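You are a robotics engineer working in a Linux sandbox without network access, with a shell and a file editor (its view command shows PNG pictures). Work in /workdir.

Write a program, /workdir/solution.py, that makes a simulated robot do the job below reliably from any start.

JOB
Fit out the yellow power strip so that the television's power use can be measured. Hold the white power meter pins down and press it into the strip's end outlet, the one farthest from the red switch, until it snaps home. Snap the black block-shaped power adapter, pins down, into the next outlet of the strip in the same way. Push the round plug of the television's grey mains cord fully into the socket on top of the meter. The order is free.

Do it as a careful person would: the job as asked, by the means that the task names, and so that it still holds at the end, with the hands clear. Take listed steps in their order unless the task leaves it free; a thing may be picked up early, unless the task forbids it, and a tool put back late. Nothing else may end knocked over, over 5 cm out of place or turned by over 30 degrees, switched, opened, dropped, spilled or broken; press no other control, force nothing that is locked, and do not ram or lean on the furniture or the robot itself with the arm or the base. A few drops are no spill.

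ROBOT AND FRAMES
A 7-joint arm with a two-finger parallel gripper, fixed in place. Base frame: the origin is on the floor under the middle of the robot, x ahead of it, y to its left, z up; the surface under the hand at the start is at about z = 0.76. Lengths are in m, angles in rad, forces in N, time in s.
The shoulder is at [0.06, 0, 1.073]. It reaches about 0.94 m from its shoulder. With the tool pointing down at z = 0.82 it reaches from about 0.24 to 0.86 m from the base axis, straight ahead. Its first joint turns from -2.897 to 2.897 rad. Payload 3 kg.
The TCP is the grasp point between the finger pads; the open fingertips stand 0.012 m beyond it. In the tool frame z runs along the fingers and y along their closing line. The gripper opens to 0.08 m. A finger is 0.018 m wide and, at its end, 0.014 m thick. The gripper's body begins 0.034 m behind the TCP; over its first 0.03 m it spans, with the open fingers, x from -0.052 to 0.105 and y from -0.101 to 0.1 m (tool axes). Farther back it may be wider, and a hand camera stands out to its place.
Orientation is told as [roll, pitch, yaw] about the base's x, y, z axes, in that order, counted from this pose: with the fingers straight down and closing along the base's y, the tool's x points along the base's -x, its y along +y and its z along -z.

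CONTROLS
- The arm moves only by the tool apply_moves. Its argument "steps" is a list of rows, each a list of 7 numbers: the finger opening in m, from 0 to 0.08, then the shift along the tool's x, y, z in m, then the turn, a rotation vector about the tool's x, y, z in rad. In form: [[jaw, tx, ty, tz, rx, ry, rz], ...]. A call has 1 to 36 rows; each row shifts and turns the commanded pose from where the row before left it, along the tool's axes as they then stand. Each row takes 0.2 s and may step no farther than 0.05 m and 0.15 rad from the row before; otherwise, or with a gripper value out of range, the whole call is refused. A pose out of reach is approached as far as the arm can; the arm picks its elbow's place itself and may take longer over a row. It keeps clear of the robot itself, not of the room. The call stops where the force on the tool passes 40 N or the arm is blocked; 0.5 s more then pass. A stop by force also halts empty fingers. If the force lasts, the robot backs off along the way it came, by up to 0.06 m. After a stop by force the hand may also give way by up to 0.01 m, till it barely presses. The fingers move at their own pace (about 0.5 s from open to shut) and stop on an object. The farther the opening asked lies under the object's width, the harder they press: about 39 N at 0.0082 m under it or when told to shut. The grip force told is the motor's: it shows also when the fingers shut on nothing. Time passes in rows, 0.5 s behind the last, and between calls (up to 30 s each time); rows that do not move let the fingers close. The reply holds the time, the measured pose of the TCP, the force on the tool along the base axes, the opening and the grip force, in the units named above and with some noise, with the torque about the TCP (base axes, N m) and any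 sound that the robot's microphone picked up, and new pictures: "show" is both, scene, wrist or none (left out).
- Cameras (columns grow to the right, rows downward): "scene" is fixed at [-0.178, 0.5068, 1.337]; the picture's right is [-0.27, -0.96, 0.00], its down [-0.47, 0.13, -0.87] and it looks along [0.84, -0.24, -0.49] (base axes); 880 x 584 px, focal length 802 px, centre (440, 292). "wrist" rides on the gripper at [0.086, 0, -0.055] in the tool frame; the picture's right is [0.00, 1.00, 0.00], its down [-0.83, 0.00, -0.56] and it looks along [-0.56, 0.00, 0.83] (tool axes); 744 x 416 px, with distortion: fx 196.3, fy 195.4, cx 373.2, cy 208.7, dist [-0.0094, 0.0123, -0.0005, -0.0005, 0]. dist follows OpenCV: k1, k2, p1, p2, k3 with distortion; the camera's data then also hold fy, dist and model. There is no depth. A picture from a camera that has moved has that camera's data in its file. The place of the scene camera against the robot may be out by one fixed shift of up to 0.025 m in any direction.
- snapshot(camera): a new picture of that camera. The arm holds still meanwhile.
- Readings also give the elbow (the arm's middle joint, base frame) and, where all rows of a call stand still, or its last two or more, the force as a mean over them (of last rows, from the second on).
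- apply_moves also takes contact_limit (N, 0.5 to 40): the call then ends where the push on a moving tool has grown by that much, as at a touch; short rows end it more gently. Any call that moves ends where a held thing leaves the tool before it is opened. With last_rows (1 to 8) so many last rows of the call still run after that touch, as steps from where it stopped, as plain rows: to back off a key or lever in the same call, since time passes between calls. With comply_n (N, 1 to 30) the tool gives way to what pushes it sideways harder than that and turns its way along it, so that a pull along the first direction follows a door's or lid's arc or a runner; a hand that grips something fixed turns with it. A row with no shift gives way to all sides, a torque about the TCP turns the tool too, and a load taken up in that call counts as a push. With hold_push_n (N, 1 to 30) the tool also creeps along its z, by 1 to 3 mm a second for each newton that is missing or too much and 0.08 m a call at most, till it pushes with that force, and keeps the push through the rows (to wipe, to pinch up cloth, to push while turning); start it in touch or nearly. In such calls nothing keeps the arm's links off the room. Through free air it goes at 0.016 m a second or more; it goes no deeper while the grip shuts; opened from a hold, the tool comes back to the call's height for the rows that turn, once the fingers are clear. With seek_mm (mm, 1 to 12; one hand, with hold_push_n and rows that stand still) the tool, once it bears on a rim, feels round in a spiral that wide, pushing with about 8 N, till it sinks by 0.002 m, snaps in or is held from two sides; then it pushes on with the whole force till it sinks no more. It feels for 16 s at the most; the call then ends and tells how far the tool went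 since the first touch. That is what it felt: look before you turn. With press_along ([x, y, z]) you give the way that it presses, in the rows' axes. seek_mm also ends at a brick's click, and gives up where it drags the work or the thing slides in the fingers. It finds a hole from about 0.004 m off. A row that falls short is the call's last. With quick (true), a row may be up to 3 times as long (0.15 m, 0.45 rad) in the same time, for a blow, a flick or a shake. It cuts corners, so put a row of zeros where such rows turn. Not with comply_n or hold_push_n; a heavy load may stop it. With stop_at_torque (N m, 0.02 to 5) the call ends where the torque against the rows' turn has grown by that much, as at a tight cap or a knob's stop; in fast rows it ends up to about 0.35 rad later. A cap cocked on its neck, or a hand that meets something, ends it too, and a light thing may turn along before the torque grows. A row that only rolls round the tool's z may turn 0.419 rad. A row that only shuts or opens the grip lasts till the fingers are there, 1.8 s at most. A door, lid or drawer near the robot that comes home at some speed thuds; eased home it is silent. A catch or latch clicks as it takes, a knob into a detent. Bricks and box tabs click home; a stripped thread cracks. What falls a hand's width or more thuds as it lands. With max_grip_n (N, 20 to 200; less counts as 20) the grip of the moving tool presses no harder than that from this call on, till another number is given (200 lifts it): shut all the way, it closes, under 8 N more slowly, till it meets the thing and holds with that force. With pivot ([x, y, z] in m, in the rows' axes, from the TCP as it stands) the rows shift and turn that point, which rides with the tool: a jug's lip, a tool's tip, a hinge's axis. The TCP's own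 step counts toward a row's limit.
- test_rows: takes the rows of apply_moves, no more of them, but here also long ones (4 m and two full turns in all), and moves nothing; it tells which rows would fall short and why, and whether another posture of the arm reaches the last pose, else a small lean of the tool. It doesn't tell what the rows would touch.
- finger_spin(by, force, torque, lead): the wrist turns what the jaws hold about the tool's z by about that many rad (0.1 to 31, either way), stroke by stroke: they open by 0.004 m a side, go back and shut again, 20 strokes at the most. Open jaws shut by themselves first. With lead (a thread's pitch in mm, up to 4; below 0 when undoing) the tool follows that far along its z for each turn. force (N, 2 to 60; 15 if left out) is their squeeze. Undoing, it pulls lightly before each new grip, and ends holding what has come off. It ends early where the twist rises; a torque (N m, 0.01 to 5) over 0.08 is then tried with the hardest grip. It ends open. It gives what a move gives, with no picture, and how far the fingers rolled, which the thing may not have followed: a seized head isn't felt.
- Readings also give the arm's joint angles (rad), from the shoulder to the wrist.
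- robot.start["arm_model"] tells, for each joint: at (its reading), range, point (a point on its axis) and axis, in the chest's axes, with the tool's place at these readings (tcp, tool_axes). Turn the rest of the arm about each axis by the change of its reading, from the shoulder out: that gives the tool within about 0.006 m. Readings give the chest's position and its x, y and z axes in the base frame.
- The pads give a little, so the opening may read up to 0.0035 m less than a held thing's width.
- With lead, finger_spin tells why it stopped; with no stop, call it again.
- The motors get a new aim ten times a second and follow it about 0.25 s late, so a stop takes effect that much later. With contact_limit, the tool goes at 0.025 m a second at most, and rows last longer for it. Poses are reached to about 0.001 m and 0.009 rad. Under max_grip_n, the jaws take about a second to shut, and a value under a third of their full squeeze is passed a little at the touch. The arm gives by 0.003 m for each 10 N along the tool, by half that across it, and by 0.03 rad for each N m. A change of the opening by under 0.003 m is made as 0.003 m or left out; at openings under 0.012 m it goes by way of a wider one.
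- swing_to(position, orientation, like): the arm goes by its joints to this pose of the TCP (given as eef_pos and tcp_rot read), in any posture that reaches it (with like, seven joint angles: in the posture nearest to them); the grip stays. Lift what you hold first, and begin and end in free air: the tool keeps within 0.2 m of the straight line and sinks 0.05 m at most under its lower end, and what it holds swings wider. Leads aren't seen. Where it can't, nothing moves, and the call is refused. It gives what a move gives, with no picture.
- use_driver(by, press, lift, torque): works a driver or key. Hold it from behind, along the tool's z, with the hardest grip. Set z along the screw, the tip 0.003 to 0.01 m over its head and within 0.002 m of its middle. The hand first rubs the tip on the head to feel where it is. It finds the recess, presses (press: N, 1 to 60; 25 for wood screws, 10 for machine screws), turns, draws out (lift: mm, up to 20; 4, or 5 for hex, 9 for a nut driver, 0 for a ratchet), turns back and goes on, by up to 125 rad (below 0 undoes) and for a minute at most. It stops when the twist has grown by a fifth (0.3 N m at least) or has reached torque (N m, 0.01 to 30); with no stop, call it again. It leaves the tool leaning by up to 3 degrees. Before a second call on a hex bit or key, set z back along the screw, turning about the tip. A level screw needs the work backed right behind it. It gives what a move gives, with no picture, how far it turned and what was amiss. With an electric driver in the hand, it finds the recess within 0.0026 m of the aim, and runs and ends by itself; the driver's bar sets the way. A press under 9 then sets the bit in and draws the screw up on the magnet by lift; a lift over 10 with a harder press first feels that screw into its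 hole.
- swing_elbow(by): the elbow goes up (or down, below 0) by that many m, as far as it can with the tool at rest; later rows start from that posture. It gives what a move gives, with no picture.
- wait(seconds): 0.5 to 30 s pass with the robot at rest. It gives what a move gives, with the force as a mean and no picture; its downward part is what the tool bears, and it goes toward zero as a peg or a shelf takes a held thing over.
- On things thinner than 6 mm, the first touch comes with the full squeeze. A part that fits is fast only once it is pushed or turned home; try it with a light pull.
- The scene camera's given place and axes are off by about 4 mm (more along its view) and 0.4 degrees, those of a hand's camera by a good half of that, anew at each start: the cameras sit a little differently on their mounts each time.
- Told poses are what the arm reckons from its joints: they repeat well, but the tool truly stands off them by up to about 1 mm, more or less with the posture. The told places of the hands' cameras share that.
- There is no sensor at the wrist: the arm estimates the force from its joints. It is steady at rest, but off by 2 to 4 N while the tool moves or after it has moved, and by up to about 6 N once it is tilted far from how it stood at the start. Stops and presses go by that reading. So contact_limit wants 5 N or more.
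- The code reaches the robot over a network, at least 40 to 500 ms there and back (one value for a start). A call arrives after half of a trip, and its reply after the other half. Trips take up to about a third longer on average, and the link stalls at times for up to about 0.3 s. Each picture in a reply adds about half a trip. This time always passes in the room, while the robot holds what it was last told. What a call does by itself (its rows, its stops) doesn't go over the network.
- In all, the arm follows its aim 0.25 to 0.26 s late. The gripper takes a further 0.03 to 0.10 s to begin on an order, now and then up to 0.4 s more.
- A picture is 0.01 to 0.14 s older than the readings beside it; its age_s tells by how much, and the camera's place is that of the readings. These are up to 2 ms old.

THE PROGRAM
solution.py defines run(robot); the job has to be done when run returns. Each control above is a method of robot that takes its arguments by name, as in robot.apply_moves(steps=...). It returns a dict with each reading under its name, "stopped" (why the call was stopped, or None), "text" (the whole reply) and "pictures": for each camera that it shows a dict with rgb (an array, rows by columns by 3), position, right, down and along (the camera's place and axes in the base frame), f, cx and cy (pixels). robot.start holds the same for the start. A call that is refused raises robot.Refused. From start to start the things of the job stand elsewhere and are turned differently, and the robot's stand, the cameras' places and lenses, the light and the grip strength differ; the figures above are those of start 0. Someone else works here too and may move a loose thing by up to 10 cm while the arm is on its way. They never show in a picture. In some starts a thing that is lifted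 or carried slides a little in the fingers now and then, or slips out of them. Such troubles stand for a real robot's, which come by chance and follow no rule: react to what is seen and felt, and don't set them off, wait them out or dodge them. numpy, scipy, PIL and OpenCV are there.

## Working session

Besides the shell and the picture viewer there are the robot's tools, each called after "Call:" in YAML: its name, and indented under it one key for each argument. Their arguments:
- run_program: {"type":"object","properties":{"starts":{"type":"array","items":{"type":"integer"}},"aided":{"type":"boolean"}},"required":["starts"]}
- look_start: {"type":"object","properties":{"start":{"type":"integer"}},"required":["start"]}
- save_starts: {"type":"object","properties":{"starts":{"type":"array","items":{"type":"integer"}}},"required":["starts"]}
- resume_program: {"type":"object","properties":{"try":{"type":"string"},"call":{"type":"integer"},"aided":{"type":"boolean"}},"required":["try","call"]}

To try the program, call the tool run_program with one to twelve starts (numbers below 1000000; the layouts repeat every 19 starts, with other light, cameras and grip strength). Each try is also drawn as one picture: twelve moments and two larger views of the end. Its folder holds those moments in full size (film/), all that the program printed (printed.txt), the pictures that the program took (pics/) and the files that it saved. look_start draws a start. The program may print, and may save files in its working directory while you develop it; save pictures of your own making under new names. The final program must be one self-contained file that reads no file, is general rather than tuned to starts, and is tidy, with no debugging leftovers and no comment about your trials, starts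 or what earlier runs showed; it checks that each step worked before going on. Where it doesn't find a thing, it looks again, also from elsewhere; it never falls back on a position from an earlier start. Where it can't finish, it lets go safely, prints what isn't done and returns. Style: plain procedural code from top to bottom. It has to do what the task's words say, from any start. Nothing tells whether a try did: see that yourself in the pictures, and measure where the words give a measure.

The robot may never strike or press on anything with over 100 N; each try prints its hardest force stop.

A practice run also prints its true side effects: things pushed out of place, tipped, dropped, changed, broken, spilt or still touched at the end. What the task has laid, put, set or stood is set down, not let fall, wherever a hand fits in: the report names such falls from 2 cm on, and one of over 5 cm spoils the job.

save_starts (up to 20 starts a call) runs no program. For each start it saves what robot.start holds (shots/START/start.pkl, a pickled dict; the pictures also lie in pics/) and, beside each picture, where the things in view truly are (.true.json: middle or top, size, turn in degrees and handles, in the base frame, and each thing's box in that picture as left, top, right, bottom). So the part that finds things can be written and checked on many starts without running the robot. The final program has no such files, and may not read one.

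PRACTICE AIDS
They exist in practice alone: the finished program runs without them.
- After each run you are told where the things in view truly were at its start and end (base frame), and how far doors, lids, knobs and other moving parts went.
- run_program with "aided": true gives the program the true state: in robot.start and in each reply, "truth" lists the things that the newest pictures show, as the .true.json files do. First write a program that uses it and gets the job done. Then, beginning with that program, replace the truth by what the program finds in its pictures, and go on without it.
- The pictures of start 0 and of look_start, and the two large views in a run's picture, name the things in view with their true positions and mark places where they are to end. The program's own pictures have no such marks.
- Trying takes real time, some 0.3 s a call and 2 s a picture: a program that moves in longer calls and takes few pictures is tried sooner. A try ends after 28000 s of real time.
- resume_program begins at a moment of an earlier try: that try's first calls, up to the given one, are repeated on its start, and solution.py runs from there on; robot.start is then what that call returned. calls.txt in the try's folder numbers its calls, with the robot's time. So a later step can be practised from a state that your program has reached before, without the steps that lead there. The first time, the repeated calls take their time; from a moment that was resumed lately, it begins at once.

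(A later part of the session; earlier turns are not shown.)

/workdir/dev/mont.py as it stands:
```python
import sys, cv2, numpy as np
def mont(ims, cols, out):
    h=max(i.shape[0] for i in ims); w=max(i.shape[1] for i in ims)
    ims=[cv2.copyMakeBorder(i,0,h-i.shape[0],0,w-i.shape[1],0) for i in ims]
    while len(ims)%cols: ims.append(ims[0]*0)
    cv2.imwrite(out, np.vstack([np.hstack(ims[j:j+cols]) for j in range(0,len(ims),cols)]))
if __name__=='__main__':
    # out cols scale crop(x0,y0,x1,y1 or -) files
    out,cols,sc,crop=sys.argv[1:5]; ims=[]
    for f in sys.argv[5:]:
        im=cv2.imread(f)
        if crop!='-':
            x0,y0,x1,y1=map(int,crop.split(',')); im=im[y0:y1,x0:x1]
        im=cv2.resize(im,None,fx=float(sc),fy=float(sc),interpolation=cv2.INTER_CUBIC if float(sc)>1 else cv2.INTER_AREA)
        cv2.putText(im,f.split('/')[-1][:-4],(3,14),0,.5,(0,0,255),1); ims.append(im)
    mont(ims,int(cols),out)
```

Call:
run_program:
  starts: [2000,2001,2002,2003,2004,2005,2006,2007,2008,2009]
  aided: false

```text
start 2000: the program ran to its end; ended at 789 s after 356 calls; force stops 0; side effects: none; picture: runs/050_start2000/film.png
truly, at the start (base frame, m): second board outlet middle [0.528, 0.605, 0.794], turned -33.0 degrees; right board outlet middle [0.636, 0.536, 0.794], turned -33.0 degrees; television plug middle [0.695, 0.335, 0.794], turned 168.0 degrees; meter outlet middle [0.462, 0.372, 0.82], turned -52.0 degrees; dust brush middle [0.0, 0.778, 0.778], turned -31.0 degrees
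truly, at the end (base frame, m): television plug middle [0.64, 0.535, 0.857], turned -32.0 degrees; meter outlet middle [0.639, 0.534, 0.838], turned -32.0 degrees; meter reset key middle [0.613, 0.573, 0.84], slid to -0.0 (shut 0.0, open 0.001); meter mode key middle [0.592, 0.586, 0.84], slid to -0.0 (shut 0.0, open 0.001); power meter middle [0.608, 0.553, 0.809], turned -32.0 degrees; power adapter middle [0.527, 0.603, 0.81], turned -33.0 degrees; power board middle [0.515, 0.614, 0.777], turned -33.0 degrees; gamepad plug middle [0.791, 0.556, 0.791], turned -91.0 degrees; console power switch middle [0.898, 0.47, 0.832], slid to 0.012 (shut 0.0, open 0.012); gamepad cord middle [0.808, 0.63, 0.767]; console reset button middle [0.897, 0.438, 0.831], slid to -0.0 (shut 0.0, open 0.003); phono plug middle [0.738, 0.745, 0.766], turned -39.0 degrees; game cartridge middle [0.936, 0.509, 0.828], turned -91.0 degrees; power board switch middle [0.384, 0.699, 0.796], turned to 12.0 degrees (shut -12.0, open 12.0); sixteen-bit game console middle [0.926, 0.509, 0.794], turned -91.0 degrees; adapter cord middle [0.825, 0.728, 0.771]
truly, parts that move: power board switch turns from -12 (shut) to 12 (open) degrees: 12 at the start, 12 to 12 on the way, 12 at the end; meter mode key slides from 0 (shut) to 1 (open) mm: -0 at the start, -0 to -0 on the way, -0 at the end; meter reset key slides from 0 (shut) to 1 (open) mm: -0 at the start, -0 to -0 on the way, -0 at the end; console power switch slides from 0 (shut) to 12 (open) mm: 12 at the start, 12 to 12 on the way, 12 at the end; console reset button slides from 0 (shut) to 3 (open) mm: -0 at the start, -0 to -0 on the way, -0 at the end; television remote source key slides from 0 (shut) to 1 (open) mm: -0 at the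 start, -0 to -0 on the way, -0 at the end; television remote power key slides from 0 (shut) to 1 (open) mm: -0 at the start, -0 to -0 on the way, -0 at the end; television remote one key slides from 0 (shut) to 1 (open) mm: -0 at the start, -0 to -0 on the way, -0 at the end
Starting afresh: the adapter has swung in the fingers.
The adapter is plugged in.
The power meter is plugged in.
The television plug is plugged in.

start 2001: the program ran to its end; ended at 544 s after 281 calls; force stops 0; side effects: none; picture: runs/050_start2001/film.png
truly, at the start (base frame, m): second board outlet middle [0.458, 0.535, 0.794], turned -33.0 degrees; right board outlet middle [0.565, 0.465, 0.794], turned -33.0 degrees; television plug middle [0.54, 0.33, 0.783], turned 62.0 degrees; meter outlet middle [0.391, 0.301, 0.82], turned -52.0 degrees; meter reset key middle [0.381, 0.346, 0.81], slid to -0.0 (shut 0.0, open 0.001); meter mode key middle [0.366, 0.364, 0.804], slid to -0.0 (shut 0.0, open 0.001); power meter middle [0.374, 0.323, 0.782], turned -52.0 degrees; power adapter middle [0.344, 0.471, 0.791], turned -45.0 degrees
truly, at the end (base frame, m): television plug middle [0.568, 0.463, 0.857], turned -33.0 degrees; meter outlet middle [0.567, 0.463, 0.838], turned -33.0 degrees; meter reset key middle [0.542, 0.502, 0.84], slid to -0.0 (shut 0.0, open 0.001); meter mode key middle [0.522, 0.515, 0.84], slid to -0.0 (shut 0.0, open 0.001); power meter middle [0.537, 0.482, 0.809], turned -33.0 degrees; power adapter middle [0.456, 0.532, 0.811], turned -33.0 degrees; gamepad plug middle [0.72, 0.486, 0.791], turned -91.0 degrees; power board middle [0.443, 0.543, 0.777], turned -33.0 degrees; console power switch middle [0.827, 0.399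, 0.832], slid to 0.012 (shut 0.0, open 0.012); gamepad cord middle [0.737, 0.559, 0.767]; console reset button middle [0.826, 0.367, 0.831], slid to -0.0 (shut 0.0, open 0.003); game cartridge middle [0.866, 0.438, 0.828], turned -91.0 degrees; sixteen-bit game console middle [0.856, 0.438, 0.794], turned -91.0 degrees; phono plug middle [0.683, 0.7, 0.765], turned -37.0 degrees; adapter cord middle [0.749, 0.667, 0.771]; phono plug middle [0.696, 0.715, 0.765], turned -27.0 degrees
truly, parts that move: meter reset key slides from 0 (shut) to 1 (open) mm: -0 at the start, -0 to -0 on the way, -0 at the end; meter mode key slides from 0 (shut) to 1 (open) mm: -0 at the start, -0 to -0 on the way, -0 at the end; power board switch turns from -12 (shut) to 12 (open) degrees: 12 at the start, 12 to 12 on the way, 12 at the end; console power switch slides from 0 (shut) to 12 (open) mm: 12 at the start, 12 to 12 on the way, 12 at the end; console reset button slides from 0 (shut) to 3 (open) mm: -0 at the start, -0 to -0 on the way, -0 at the end; universal remote mute key slides from 0 (shut) to 1 (open) mm: -0 at the start, -0 to -0 on the way, -0 at the end; universal remote louder key slides from 0 (shut) to 1 (open) mm: -0 at the start, -0 to -0 on the way, -0 at the end
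The adapter is plugged in.
The power meter is plugged in.
The television plug is plugged in.

start 2002: the program ran to its end; ended at 451 s after 272 calls; force stops 0; side effects: none; picture: runs/050_start2002/film.png
truly, at the start (base frame, m): second board outlet middle [0.493, 0.57, 0.794], turned -33.0 degrees; right board outlet middle [0.6, 0.5, 0.794], turned -33.0 degrees; television plug middle [0.601, 0.346, 0.783], turned 63.0 degrees; meter outlet middle [0.427, 0.336, 0.82], turned -52.0 degrees; meter reset key middle [0.416, 0.381, 0.81], slid to -0.0 (shut 0.0, open 0.001); power meter middle [0.409, 0.359, 0.782], turned -52.0 degrees; meter mode key middle [0.402, 0.4, 0.804], slid to -0.0 (shut 0.0, open 0.001); light pen plug middle [0.732, 0.168, 0.767], turned 45.0 degrees
truly, at the end (base frame, m): television plug middle [0.603, 0.499, 0.857], turned -33.0 degrees; meter outlet middle [0.603, 0.498, 0.838], turned -34.0 degrees; meter reset key middle [0.578, 0.538, 0.84], slid to -0.0 (shut 0.0, open 0.001); meter mode key middle [0.558, 0.552, 0.84], slid to -0.0 (shut 0.0, open 0.001); power meter middle [0.572, 0.519, 0.809], turned -34.0 degrees; power adapter middle [0.491, 0.567, 0.811], turned -33.0 degrees; gamepad plug middle [0.756, 0.521, 0.791], turned -91.0 degrees; power board middle [0.479, 0.579, 0.777], turned -33.0 degrees; console power switch middle [0.862, 0.434, 0.832], slid to 0.012 (shut 0.0, open 0.012); gamepad cord middle [0.772, 0.595, 0.767]; console reset button middle [0.862, 0.402, 0.831], slid to -0.0 (shut 0.0, open 0.003); game cartridge middle [0.901, 0.474, 0.828], turned -91.0 degrees; sixteen-bit game console middle [0.891, 0.474, 0.794], turned -91.0 degrees; phono plug middle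 [0.719, 0.736, 0.765], turned -37.0 degrees; adapter cord middle [0.785, 0.702, 0.771]; power board switch middle [0.348, 0.664, 0.796], turned to 12.0 degrees (shut -12.0, open 12.0)
truly, parts that move: meter reset key slides from 0 (shut) to 1 (open) mm: -0 at the start, -0 to -0 on the way, -0 at the end; meter mode key slides from 0 (shut) to 1 (open) mm: -0 at the start, -0 to -0 on the way, -0 at the end; power board switch turns from -12 (shut) to 12 (open) degrees: 12 at the start, 12 to 12 on the way, 12 at the end; universal remote mute key slides from 0 (shut) to 1 (open) mm: -0 at the start, -0 to -0 on the way, -0 at the end; console power switch slides from 0 (shut) to 12 (open) mm: 12 at the start, 12 to 12 on the way, 12 at the end; console reset button slides from 0 (shut) to 3 (open) mm: -0 at the start, -0 to -0 on the way, -0 at the end; television remote power key slides from 0 (shut) to 1 (open) mm: -0 at the start, -0 to -0 on the way, -0 at the end; television remote source key slides from 0 (shut) to 1 (open) mm: -0 at the start, -0 to -0 on the way, -0 at the end
The adapter is plugged in.
The power meter is plugged in.
The television plug is plugged in.

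start 2003: the program ran to its end; ended at 529 s after 290 calls; force stops 0; side effects: none; picture: runs/050_start2003/film.png
truly, at the start (base frame, m): second board outlet middle [0.493, 0.57, 0.794], turned -33.0 degrees; right board outlet middle [0.6, 0.5, 0.794], turned -33.0 degrees; television plug middle [0.745, 0.271, 0.793], turned 78.0 degrees; meter outlet middle [0.427, 0.337, 0.82], turned -52.0 degrees; meter mode key middle [0.402, 0.4, 0.804], slid to -0.0 (shut 0.0, open 0.001); meter reset key middle [0.416, 0.382, 0.81], slid to -0.0 (shut 0.0, open 0.001); power adapter middle [0.379, 0.506, 0.791], turned -45.0 degrees; power meter middle [0.409, 0.359, 0.782], turned -52.0 degrees; power board switch middle [0.347, 0.664, 0.796], turned to 12.0 degrees (shut -12.0, open 12.0); power board middle [0.478, 0.579, 0.777], turned -33.0 degrees
truly, at the end (base frame, m): television plug middle [0.604, 0.498, 0.858], turned -33.0 degrees; meter outlet middle [0.604, 0.497, 0.838], turned -33.0 degrees; meter reset key middle [0.578, 0.537, 0.84], slid to -0.0 (shut 0.0, open 0.001); meter mode key middle [0.558, 0.55, 0.84], slid to -0.0 (shut 0.0, open 0.001); power meter middle [0.573, 0.517, 0.809], turned -33.0 degrees; power adapter middle [0.492, 0.565, 0.811], turned -33.0 degrees; gamepad plug middle [0.756, 0.521, 0.791], turned -91.0 degrees; power board middle [0.48, 0.577, 0.777], turned -33.0 degrees; console power switch middle [0.862, 0.435, 0.832], slid to 0.012 (shut 0.0, open 0.012); gamepad cord middle [0.772, 0.595, 0.767]; console reset button middle [0.862, 0.403, 0.831], slid to -0.0 (shut 0.0, open 0.003); game cartridge middle [0.901, 0.474, 0.828], turned -91.0 degrees; sixteen-bit game console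 middle [0.891, 0.474, 0.794], turned -91.0 degrees; phono plug middle [0.718, 0.736, 0.765], turned -37.0 degrees; adapter cord middle [0.785, 0.702, 0.771]; power board switch middle [0.348, 0.662, 0.796], turned to 12.0 degrees (shut -12.0, open 12.0)
truly, parts that move: meter mode key slides from 0 (shut) to 1 (open) mm: -0 at the start, -0 to -0 on the way, -0 at the end; meter reset key slides from 0 (shut) to 1 (open) mm: -0 at the start, -0 to -0 on the way, -0 at the end; power board switch turns from -12 (shut) to 12 (open) degrees: 12 at the start, 12 to 12 on the way, 12 at the end; console reset button slides from 0 (shut) to 3 (open) mm: -0 at the start, -0 to -0 on the way, -0 at the end; console power switch slides from 0 (shut) to 12 (open) mm: 12 at the start, 12 to 12 on the way, 12 at the end; universal remote mute key slides from 0 (shut) to 1 (open) mm: -0 at the start, -0 to -0 on the way, -0 at the end; television remote power key slides from 0 (shut) to 1 (open) mm: -0 at the start, -0 to -0 on the way, -0 at the end; television remote source key slides from 0 (shut) to 1 (open) mm: -0 at the start, -0 to -0 on the way, -0 at the end
The adapter is plugged in.
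The power meter is plugged in.
The television plug is plugged in.

start 2004: the program ran to its end; ended at 504 s after 304 calls; force stops 0; side effects: none; picture: runs/050_start2004/film.png
truly, at the start (base frame, m): second board outlet middle [0.528, 0.535, 0.794], turned -33.0 degrees; right board outlet middle [0.636, 0.465, 0.794], turned -33.0 degrees; television plug middle [0.664, 0.383, 0.793], turned -105.0 degrees; meter outlet middle [0.462, 0.301, 0.82], turned -52.0 degrees; power adapter middle [0.414, 0.471, 0.791], turned -45.0 degrees; meter mode key middle [0.437, 0.364, 0.804], slid to -0.0 (shut 0.0, open 0.001); meter reset key middle [0.452, 0.346, 0.81], slid to -0.0 (shut 0.0, open 0.001); power board switch middle [0.383, 0.628, 0.796], turned to 12.0 degrees (shut -12.0, open 12.0); power meter middle [0.445, 0.323, 0.782], turned -52.0 degrees; power board middle [0.514, 0.544, 0.777], turned -33.0 degrees
truly, at the end (base frame, m): television plug middle [0.64, 0.464, 0.857], turned -33.0 degrees; meter outlet middle [0.639, 0.463, 0.838], turned -33.0 degrees; meter reset key middle [0.614, 0.503, 0.84], slid to -0.0 (shut 0.0, open 0.001); meter mode key middle [0.593, 0.516, 0.84], slid to -0.0 (shut 0.0, open 0.001); power meter middle [0.608, 0.483, 0.809], turned -33.0 degrees; power adapter middle [0.527, 0.532, 0.811], turned -33.0 degrees; gamepad plug middle [0.791, 0.486, 0.791], turned -91.0 degrees; power board middle [0.515, 0.544, 0.777], turned -33.0 degrees; console power switch middle [0.898, 0.399, 0.832], slid to 0.012 (shut 0.0, open 0.012); gamepad cord middle [0.808, 0.559, 0.767]; console reset button middle [0.897, 0.367, 0.831], slid to -0.0 (shut 0.0, open 0.003); game cartridge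 middle [0.936, 0.438, 0.828], turned -91.0 degrees; sixteen-bit game console middle [0.926, 0.438, 0.794], turned -91.0 degrees; phono plug middle [0.754, 0.7, 0.765], turned -37.0 degrees; adapter cord middle [0.82, 0.669, 0.771]; power board switch middle [0.383, 0.628, 0.796], turned to 12.0 degrees (shut -12.0, open 12.0)
truly, parts that move: meter mode key slides from 0 (shut) to 1 (open) mm: -0 at the start, -0 to -0 on the way, -0 at the end; meter reset key slides from 0 (shut) to 1 (open) mm: -0 at the start, -0 to -0 on the way, -0 at the end; power board switch turns from -12 (shut) to 12 (open) degrees: 12 at the start, 12 to 12 on the way, 12 at the end; console power switch slides from 0 (shut) to 12 (open) mm: 12 at the start, 12 to 12 on the way, 12 at the end; console reset button slides from 0 (shut) to 3 (open) mm: -0 at the start, -0 to -0 on the way, -0 at the end
The adapter is plugged in.
The power meter is plugged in.
The television plug is plugged in.

start 2005: the program ran to its end; ended at 539 s after 301 calls; force stops 0; side effects: none; picture: runs/050_start2005/film.png
truly, at the start (base frame, m): second board outlet middle [0.458, 0.535, 0.794], turned -33.0 degrees; right board outlet middle [0.565, 0.465, 0.794], turned -33.0 degrees; television plug middle [0.474, 0.344, 0.793], turned -153.0 degrees; meter outlet middle [0.396, 0.302, 0.82], turned -50.0 degrees; power adapter middle [0.344, 0.471, 0.791], turned -45.0 degrees; meter mode key middle [0.369, 0.364, 0.804], slid to -0.0 (shut 0.0, open 0.001); meter reset key middle [0.384, 0.346, 0.81], slid to -0.0 (shut 0.0, open 0.001); power board switch middle [0.312, 0.628, 0.796], turned to 12.0 degrees (shut -12.0, open 12.0); power meter middle [0.378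, 0.323, 0.782], turned -50.0 degrees; power board middle [0.443, 0.544, 0.777], turned -33.0 degrees
truly, at the end (base frame, m): television plug middle [0.57, 0.464, 0.857], turned -33.0 degrees; meter outlet middle [0.569, 0.463, 0.838], turned -33.0 degrees; meter reset key middle [0.544, 0.503, 0.84], slid to -0.0 (shut 0.0, open 0.001); meter mode key middle [0.524, 0.516, 0.84], slid to -0.0 (shut 0.0, open 0.001); power meter middle [0.539, 0.483, 0.809], turned -33.0 degrees; power adapter middle [0.457, 0.532, 0.811], turned -33.0 degrees; gamepad plug middle [0.72, 0.486, 0.791], turned -91.0 degrees; power board middle [0.445, 0.544, 0.777], turned -33.0 degrees; console power switch middle [0.827, 0.399, 0.832], slid to 0.012 (shut 0.0, open 0.012); gamepad cord middle [0.737, 0.559, 0.767]; console reset button middle [0.826, 0.367, 0.831], slid to -0.0 (shut 0.0, open 0.003); game cartridge middle [0.866, 0.438, 0.828], turned -91.0 degrees; sixteen-bit game console middle [0.856, 0.438, 0.794], turned -91.0 degrees; phono plug middle [0.683, 0.7, 0.765], turned -37.0 degrees; adapter cord middle [0.749, 0.666, 0.771]; power board switch middle [0.313, 0.627, 0.796], turned to 12.0 degrees (shut -12.0, open 12.0)
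truly, parts that move: meter mode key slides from 0 (shut) to 1 (open) mm: -0 at the start, -0 to -0 on the way, -0 at the end; meter reset key slides from 0 (shut) to 1 (open) mm: -0 at the start, -0 to -0 on the way, -0 at the end; power board switch turns from -12 (shut) to 12 (open) degrees: 12 at the start, 12 to 12 on the way, 12 at the end; universal remote mute key slides from 0 (shut) to 1 (open) mm: -0 at the start, -0 to -0 on the way, -0 at the end; console power switch slides from 0 (shut) to 12 (open) mm: 12 at the start, 12 to 12 on the way, 12 at the end; console reset button slides from 0 (shut) to 3 (open) mm: -0 at the start, -0 to -0 on the way, -0 at the end; universal remote louder key slides from 0 (shut) to 1 (open) mm: -0 at the start, -0 to -0 on the way, -0 at the end
The adapter is plugged in.
The power meter is plugged in.
The television plug is plugged in.

start 2006: the program ran to its end; ended at 563 s after 292 calls; force stops 0; side effects: none; picture: runs/050_start2006/film.png
truly, at the start (base frame, m): second board outlet middle [0.493, 0.57, 0.794], turned -33.0 degrees; right board outlet middle [0.6, 0.5, 0.794], turned -33.0 degrees; television plug middle [0.497, 0.233, 0.793], turned -105.0 degrees; meter outlet middle [0.427, 0.337, 0.82], turned -52.0 degrees; meter reset key middle [0.416, 0.382, 0.81], slid to -0.0 (shut 0.0, open 0.001); meter mode key middle [0.402, 0.4, 0.804], slid to -0.0 (shut 0.0, open 0.001); power adapter middle [0.379, 0.506, 0.791], turned -45.0 degrees; power meter middle [0.409, 0.359, 0.782], turned -52.0 degrees; power board switch middle [0.347, 0.664, 0.796], turned to 12.0 degrees (shut -12.0, open 12.0); power board middle [0.478, 0.579, 0.777], turned -33.0 degrees
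truly, at the end (base frame, m): television plug middle [0.604, 0.499, 0.858], turned -33.0 degrees; meter outlet middle [0.603, 0.498, 0.838], turned -33.0 degrees; meter reset key middle [0.578, 0.538, 0.84], slid to -0.0 (shut 0.0, open 0.001); meter mode key middle [0.558, 0.551, 0.84], slid to -0.0 (shut 0.0, open 0.001); power meter middle [0.573, 0.518, 0.809], turned -33.0 degrees; power adapter middle [0.491, 0.566, 0.811], turned -33.0 degrees; gamepad plug middle [0.756, 0.521, 0.791], turned -91.0 degrees; power board middle [0.479, 0.579, 0.777], turned -33.0 degrees; console power switch middle [0.862, 0.435, 0.832], slid to 0.012 (shut 0.0, open 0.012); gamepad cord middle [0.772, 0.595, 0.767]; game cartridge middle [0.901, 0.474, 0.828], turned -91.0 degrees; sixteen-bit game console middle [0.891, 0.474, 0.794], turned -91.0 degrees; phono plug middle [0.718, 0.736, 0.765], turned -37.0 degrees; adapter cord middle [0.785, 0.702, 0.771]; power board switch middle [0.348, 0.663, 0.796], turned to 12.0 degrees (shut -12.0, open 12.0); phono plug middle [0.731, 0.75, 0.765], turned -27.0 degrees
truly, parts that move: meter reset key slides from 0 (shut) to 1 (open) mm: -0 at the start, -0 to -0 on the way, -0 at the end; meter mode key slides from 0 (shut) to 1 (open) mm: -0 at the start, -0 to -0 on the way, -0 at the end; power board switch turns from -12 (shut) to 12 (open) degrees: 12 at the start, 12 to 12 on the way, 12 at the end; console power switch slides from 0 (shut) to 12 (open) mm: 12 at the start, 12 to 12 on the way, 12 at the end; console reset button slides from 0 (shut) to 3 (open) mm: -0 at the start, -0 to -0 on the way, -0 at the end; television remote power key slides from 0 (shut) to 1 (open) mm: -0 at the start, -0 to -0 on the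 way, -0 at the end; television remote one key slides from 0 (shut) to 1 (open) mm: -0 at the start, -0 to -0 on the way, -0 at the end; television remote source key slides from 0 (shut) to 1 (open) mm: -0 at the start, -0 to -0 on the way, -0 at the end
The adapter is plugged in.
The power meter is plugged in.
The television plug is plugged in.

start 2007: the program ran to its end; ended at 580 s after 304 calls; force stops 0; side effects: none; picture: runs/050_start2007/film.png
truly, at the start (base frame, m): second board outlet middle [0.493, 0.57, 0.794], turned -33.0 degrees; right board outlet middle [0.6, 0.5, 0.794], turned -33.0 degrees; television plug middle [0.507, 0.196, 0.793], turned 96.0 degrees; meter outlet middle [0.427, 0.336, 0.82], turned -52.0 degrees; power meter middle [0.409, 0.359, 0.782], turned -52.0 degrees; meter reset key middle [0.416, 0.381, 0.81], slid to -0.0 (shut 0.0, open 0.001); meter mode key middle [0.402, 0.4, 0.804], slid to -0.0 (shut 0.0, open 0.001); light pen plug middle [0.732, 0.168, 0.767], turned 45.0 degrees
truly, at the end (base frame, m): television plug middle [0.603, 0.5, 0.857], turned -33.0 degrees; meter outlet middle [0.603, 0.499, 0.838], turned -33.0 degrees; meter reset key middle [0.577, 0.539, 0.84], slid to -0.0 (shut 0.0, open 0.001); meter mode key middle [0.557, 0.552, 0.84], slid to -0.0 (shut 0.0, open 0.001); power meter middle [0.572, 0.519, 0.809], turned -33.0 degrees; power adapter middle [0.491, 0.567, 0.811], turned -33.0 degrees; gamepad plug middle [0.756, 0.521, 0.791], turned -91.0 degrees; power board middle [0.479, 0.579, 0.777], turned -33.0 degrees; console power switch middle [0.862, 0.434, 0.832], slid to 0.012 (shut 0.0, open 0.012); gamepad cord middle [0.772, 0.595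, 0.767]; game cartridge middle [0.901, 0.474, 0.828], turned -91.0 degrees; sixteen-bit game console middle [0.891, 0.474, 0.794], turned -91.0 degrees; phono plug middle [0.719, 0.736, 0.765], turned -37.0 degrees; adapter cord middle [0.785, 0.702, 0.771]; power board switch middle [0.348, 0.664, 0.796], turned to 12.0 degrees (shut -12.0, open 12.0); phono plug middle [0.731, 0.75, 0.765], turned -27.0 degrees
truly, parts that move: meter reset key slides from 0 (shut) to 1 (open) mm: -0 at the start, -0 to -0 on the way, -0 at the end; meter mode key slides from 0 (shut) to 1 (open) mm: -0 at the start, -0 to -0 on the way, -0 at the end; console reset button slides from 0 (shut) to 3 (open) mm: -0 at the start, -0 to -0 on the way, -0 at the end; console power switch slides from 0 (shut) to 12 (open) mm: 12 at the start, 12 to 12 on the way, 12 at the end; power board switch turns from -12 (shut) to 12 (open) degrees: 12 at the start, 12 to 12 on the way, 12 at the end; universal remote mute key slides from 0 (shut) to 1 (open) mm: -0 at the start, -0 to -0 on the way, -0 at the end; television remote power key slides from 0 (shut) to 1 (open) mm: -0 at the start, -0 to -0 on the way, -0 at the end; television remote one key slides from 0 (shut) to 1 (open) mm: -0 at the start, -0 to -0 on the way, -0 at the end
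The adapter is plugged in.
The power meter is plugged in.
The television plug is plugged in.

start 2008: the program ran to its end; ended at 497 s after 284 calls; force stops 0; side effects: none; picture: runs/050_start2008/film.png
truly, at the start (base frame, m): second board outlet middle [0.493, 0.57, 0.794], turned -33.0 degrees; right board outlet middle [0.6, 0.5, 0.794], turned -33.0 degrees; television plug middle [0.533, 0.294, 0.786], turned 165.0 degrees; meter outlet middle [0.427, 0.336, 0.82], turned -52.0 degrees; meter reset key middle [0.416, 0.381, 0.81], slid to -0.0 (shut 0.0, open 0.001); meter mode key middle [0.402, 0.4, 0.804], slid to -0.0 (shut 0.0, open 0.001); power meter middle [0.409, 0.359, 0.782], turned -52.0 degrees; power adapter middle [0.379, 0.506, 0.791], turned -45.0 degrees; power board middle [0.479, 0.579, 0.777], turned -33.0 degrees
truly, at the end (base frame, m): television plug middle [0.604, 0.499, 0.857], turned -33.0 degrees; meter outlet middle [0.604, 0.498, 0.838], turned -33.0 degrees; meter reset key middle [0.579, 0.538, 0.84], slid to -0.0 (shut 0.0, open 0.001); meter mode key middle [0.559, 0.551, 0.84], slid to -0.0 (shut 0.0, open 0.001); power meter middle [0.573, 0.518, 0.809], turned -33.0 degrees; power adapter middle [0.492, 0.567, 0.811], turned -33.0 degrees; gamepad plug middle [0.756, 0.521, 0.791], turned -91.0 degrees; power board middle [0.48, 0.579, 0.777], turned -33.0 degrees; console power switch middle [0.862, 0.434, 0.832], slid to 0.012 (shut 0.0, open 0.012); gamepad cord middle [0.772, 0.595, 0.767]; game cartridge middle [0.901, 0.474, 0.828], turned -91.0 degrees; sixteen-bit game console middle [0.891, 0.474, 0.794], turned -91.0 degrees; phono plug middle [0.719, 0.736, 0.765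], turned -37.0 degrees; adapter cord middle [0.786, 0.702, 0.771]; power board switch middle [0.348, 0.663, 0.796], turned to 12.0 degrees (shut -12.0, open 12.0); phono plug middle [0.731, 0.75, 0.765], turned -27.0 degrees
truly, parts that move: meter reset key slides from 0 (shut) to 1 (open) mm: -0 at the start, -0 to -0 on the way, -0 at the end; meter mode key slides from 0 (shut) to 1 (open) mm: -0 at the start, -0 to -0 on the way, -0 at the end; power board switch turns from -12 (shut) to 12 (open) degrees: 12 at the start, 12 to 12 on the way, 12 at the end; console power switch slides from 0 (shut) to 12 (open) mm: 12 at the start, 12 to 12 on the way, 12 at the end; console reset button slides from 0 (shut) to 3 (open) mm: -0 at the start, -0 to -0 on the way, -0 at the end
The adapter is plugged in.
The power meter is plugged in.
The television plug is plugged in.

start 2009: the program ran to its end; ended at 576 s after 305 calls; force stops 0; side effects: none; picture: runs/050_start2009/film.png
truly, at the start (base frame, m): second board outlet middle [0.528, 0.605, 0.794], turned -33.0 degrees; right board outlet middle [0.636, 0.536, 0.794], turned -33.0 degrees; television plug middle [0.675, 0.225, 0.793], turned 122.0 degrees; meter outlet middle [0.462, 0.372, 0.82], turned -52.0 degrees; meter reset key middle [0.452, 0.417, 0.81], slid to -0.0 (shut 0.0, open 0.001); meter mode key middle [0.437, 0.435, 0.804], slid to -0.0 (shut 0.0, open 0.001); power meter middle [0.445, 0.394, 0.782], turned -52.0 degrees; power adapter middle [0.414, 0.542, 0.791], turned -45.0 degrees; power board middle [0.514, 0.614, 0.777], turned -33.0 degrees; power board switch middle [0.383, 0.699, 0.796], turned to 12.0 degrees (shut -12.0, open 12.0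)
truly, at the end (base frame, m): television plug middle [0.639, 0.536, 0.857], turned -33.0 degrees; meter outlet middle [0.638, 0.535, 0.838], turned -33.0 degrees; meter reset key middle [0.612, 0.575, 0.84], slid to -0.0 (shut 0.0, open 0.001); meter mode key middle [0.592, 0.588, 0.84], slid to -0.0 (shut 0.0, open 0.001); power meter middle [0.607, 0.555, 0.809], turned -33.0 degrees; power adapter middle [0.526, 0.603, 0.811], turned -33.0 degrees; power board middle [0.514, 0.615, 0.777], turned -33.0 degrees; gamepad plug middle [0.791, 0.556, 0.791], turned -91.0 degrees; console power switch middle [0.898, 0.47, 0.832], slid to 0.012 (shut 0.0, open 0.012); gamepad cord middle [0.808, 0.63, 0.767]; console reset button middle [0.897, 0.438, 0.831], slid to -0.0 (shut 0.0, open 0.003); game cartridge middle [0.936, 0.509, 0.828], turned -91.0 degrees; power board switch middle [0.382, 0.699, 0.796], turned to 12.0 degrees (shut -12.0, open 12.0); sixteen-bit game console middle [0.926, 0.509, 0.794], turned -91.0 degrees; phono plug middle [0.754, 0.771, 0.765], turned -37.0 degrees; adapter cord middle [0.82, 0.737, 0.771]
truly, parts that move: meter reset key slides from 0 (shut) to 1 (open) mm: -0 at the start, -0 to -0 on the way, -0 at the end; meter mode key slides from 0 (shut) to 1 (open) mm: -0 at the start, -0 to -0 on the way, -0 at the end; power board switch turns from -12 (shut) to 12 (open) degrees: 12 at the start, 12 to 12 on the way, 12 at the end; console power switch slides from 0 (shut) to 12 (open) mm: 12 at the start, 12 to 12 on the way, 12 at the end; console reset button slides from 0 (shut) to 3 (open) mm: -0 at the start, -0 to -0 on the way, -0 at the end; television remote power key slides from 0 (shut) to 1 (open) mm: -0 at the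 start, -0 to -0 on the way, -0 at the end; television remote one key slides from 0 (shut) to 1 (open) mm: -0 at the start, -0 to -0 on the way, -0 at the end; television remote source key slides from 0 (shut) to 1 (open) mm: -0 at the start, -0 to -0 on the way, -0 at the end
The adapter is plugged in.
The power meter is plugged in.
The television plug is plugged in.
```

```bash
cd /workdir/dev; python3 ends.py 050; cat ../runs/050_start2000/printed.txt; cat ends.py
```

```text
Starting afresh: the adapter has swung in the fingers.
The adapter is plugged in.
The power meter is plugged in.
The television plug is plugged in.
# ends.py run... : the meter's display in the last wrist picture of each try
import sys,glob,cv2,numpy as np
sys.path.insert(0,'/workdir/dev')
from mont import mont
ims=[]
for run in sys.argv[1:]:
    for d in sorted(glob.glob('/workdir/runs/%03d_start*'%int(run))):
        f=sorted(glob.glob(d+'/pics/*wrist*.png'))
        if len(f)<3: continue
        a=[cv2.imread(p)[y:y+110,x:x+130] for p,x,y in ((f[-2],330,125),)]
        im=cv2.resize(np.hstack(a),None,fx=1.3,fy=1.3,interpolation=cv2.INTER_CUBIC); cv2.putText(im,d.split('/')[-1].replace('_start','/'),(3,12),0,.45,(0,0,255)); ims.append(im)
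mont(ims,6,'/workdir/v/a.png')
```

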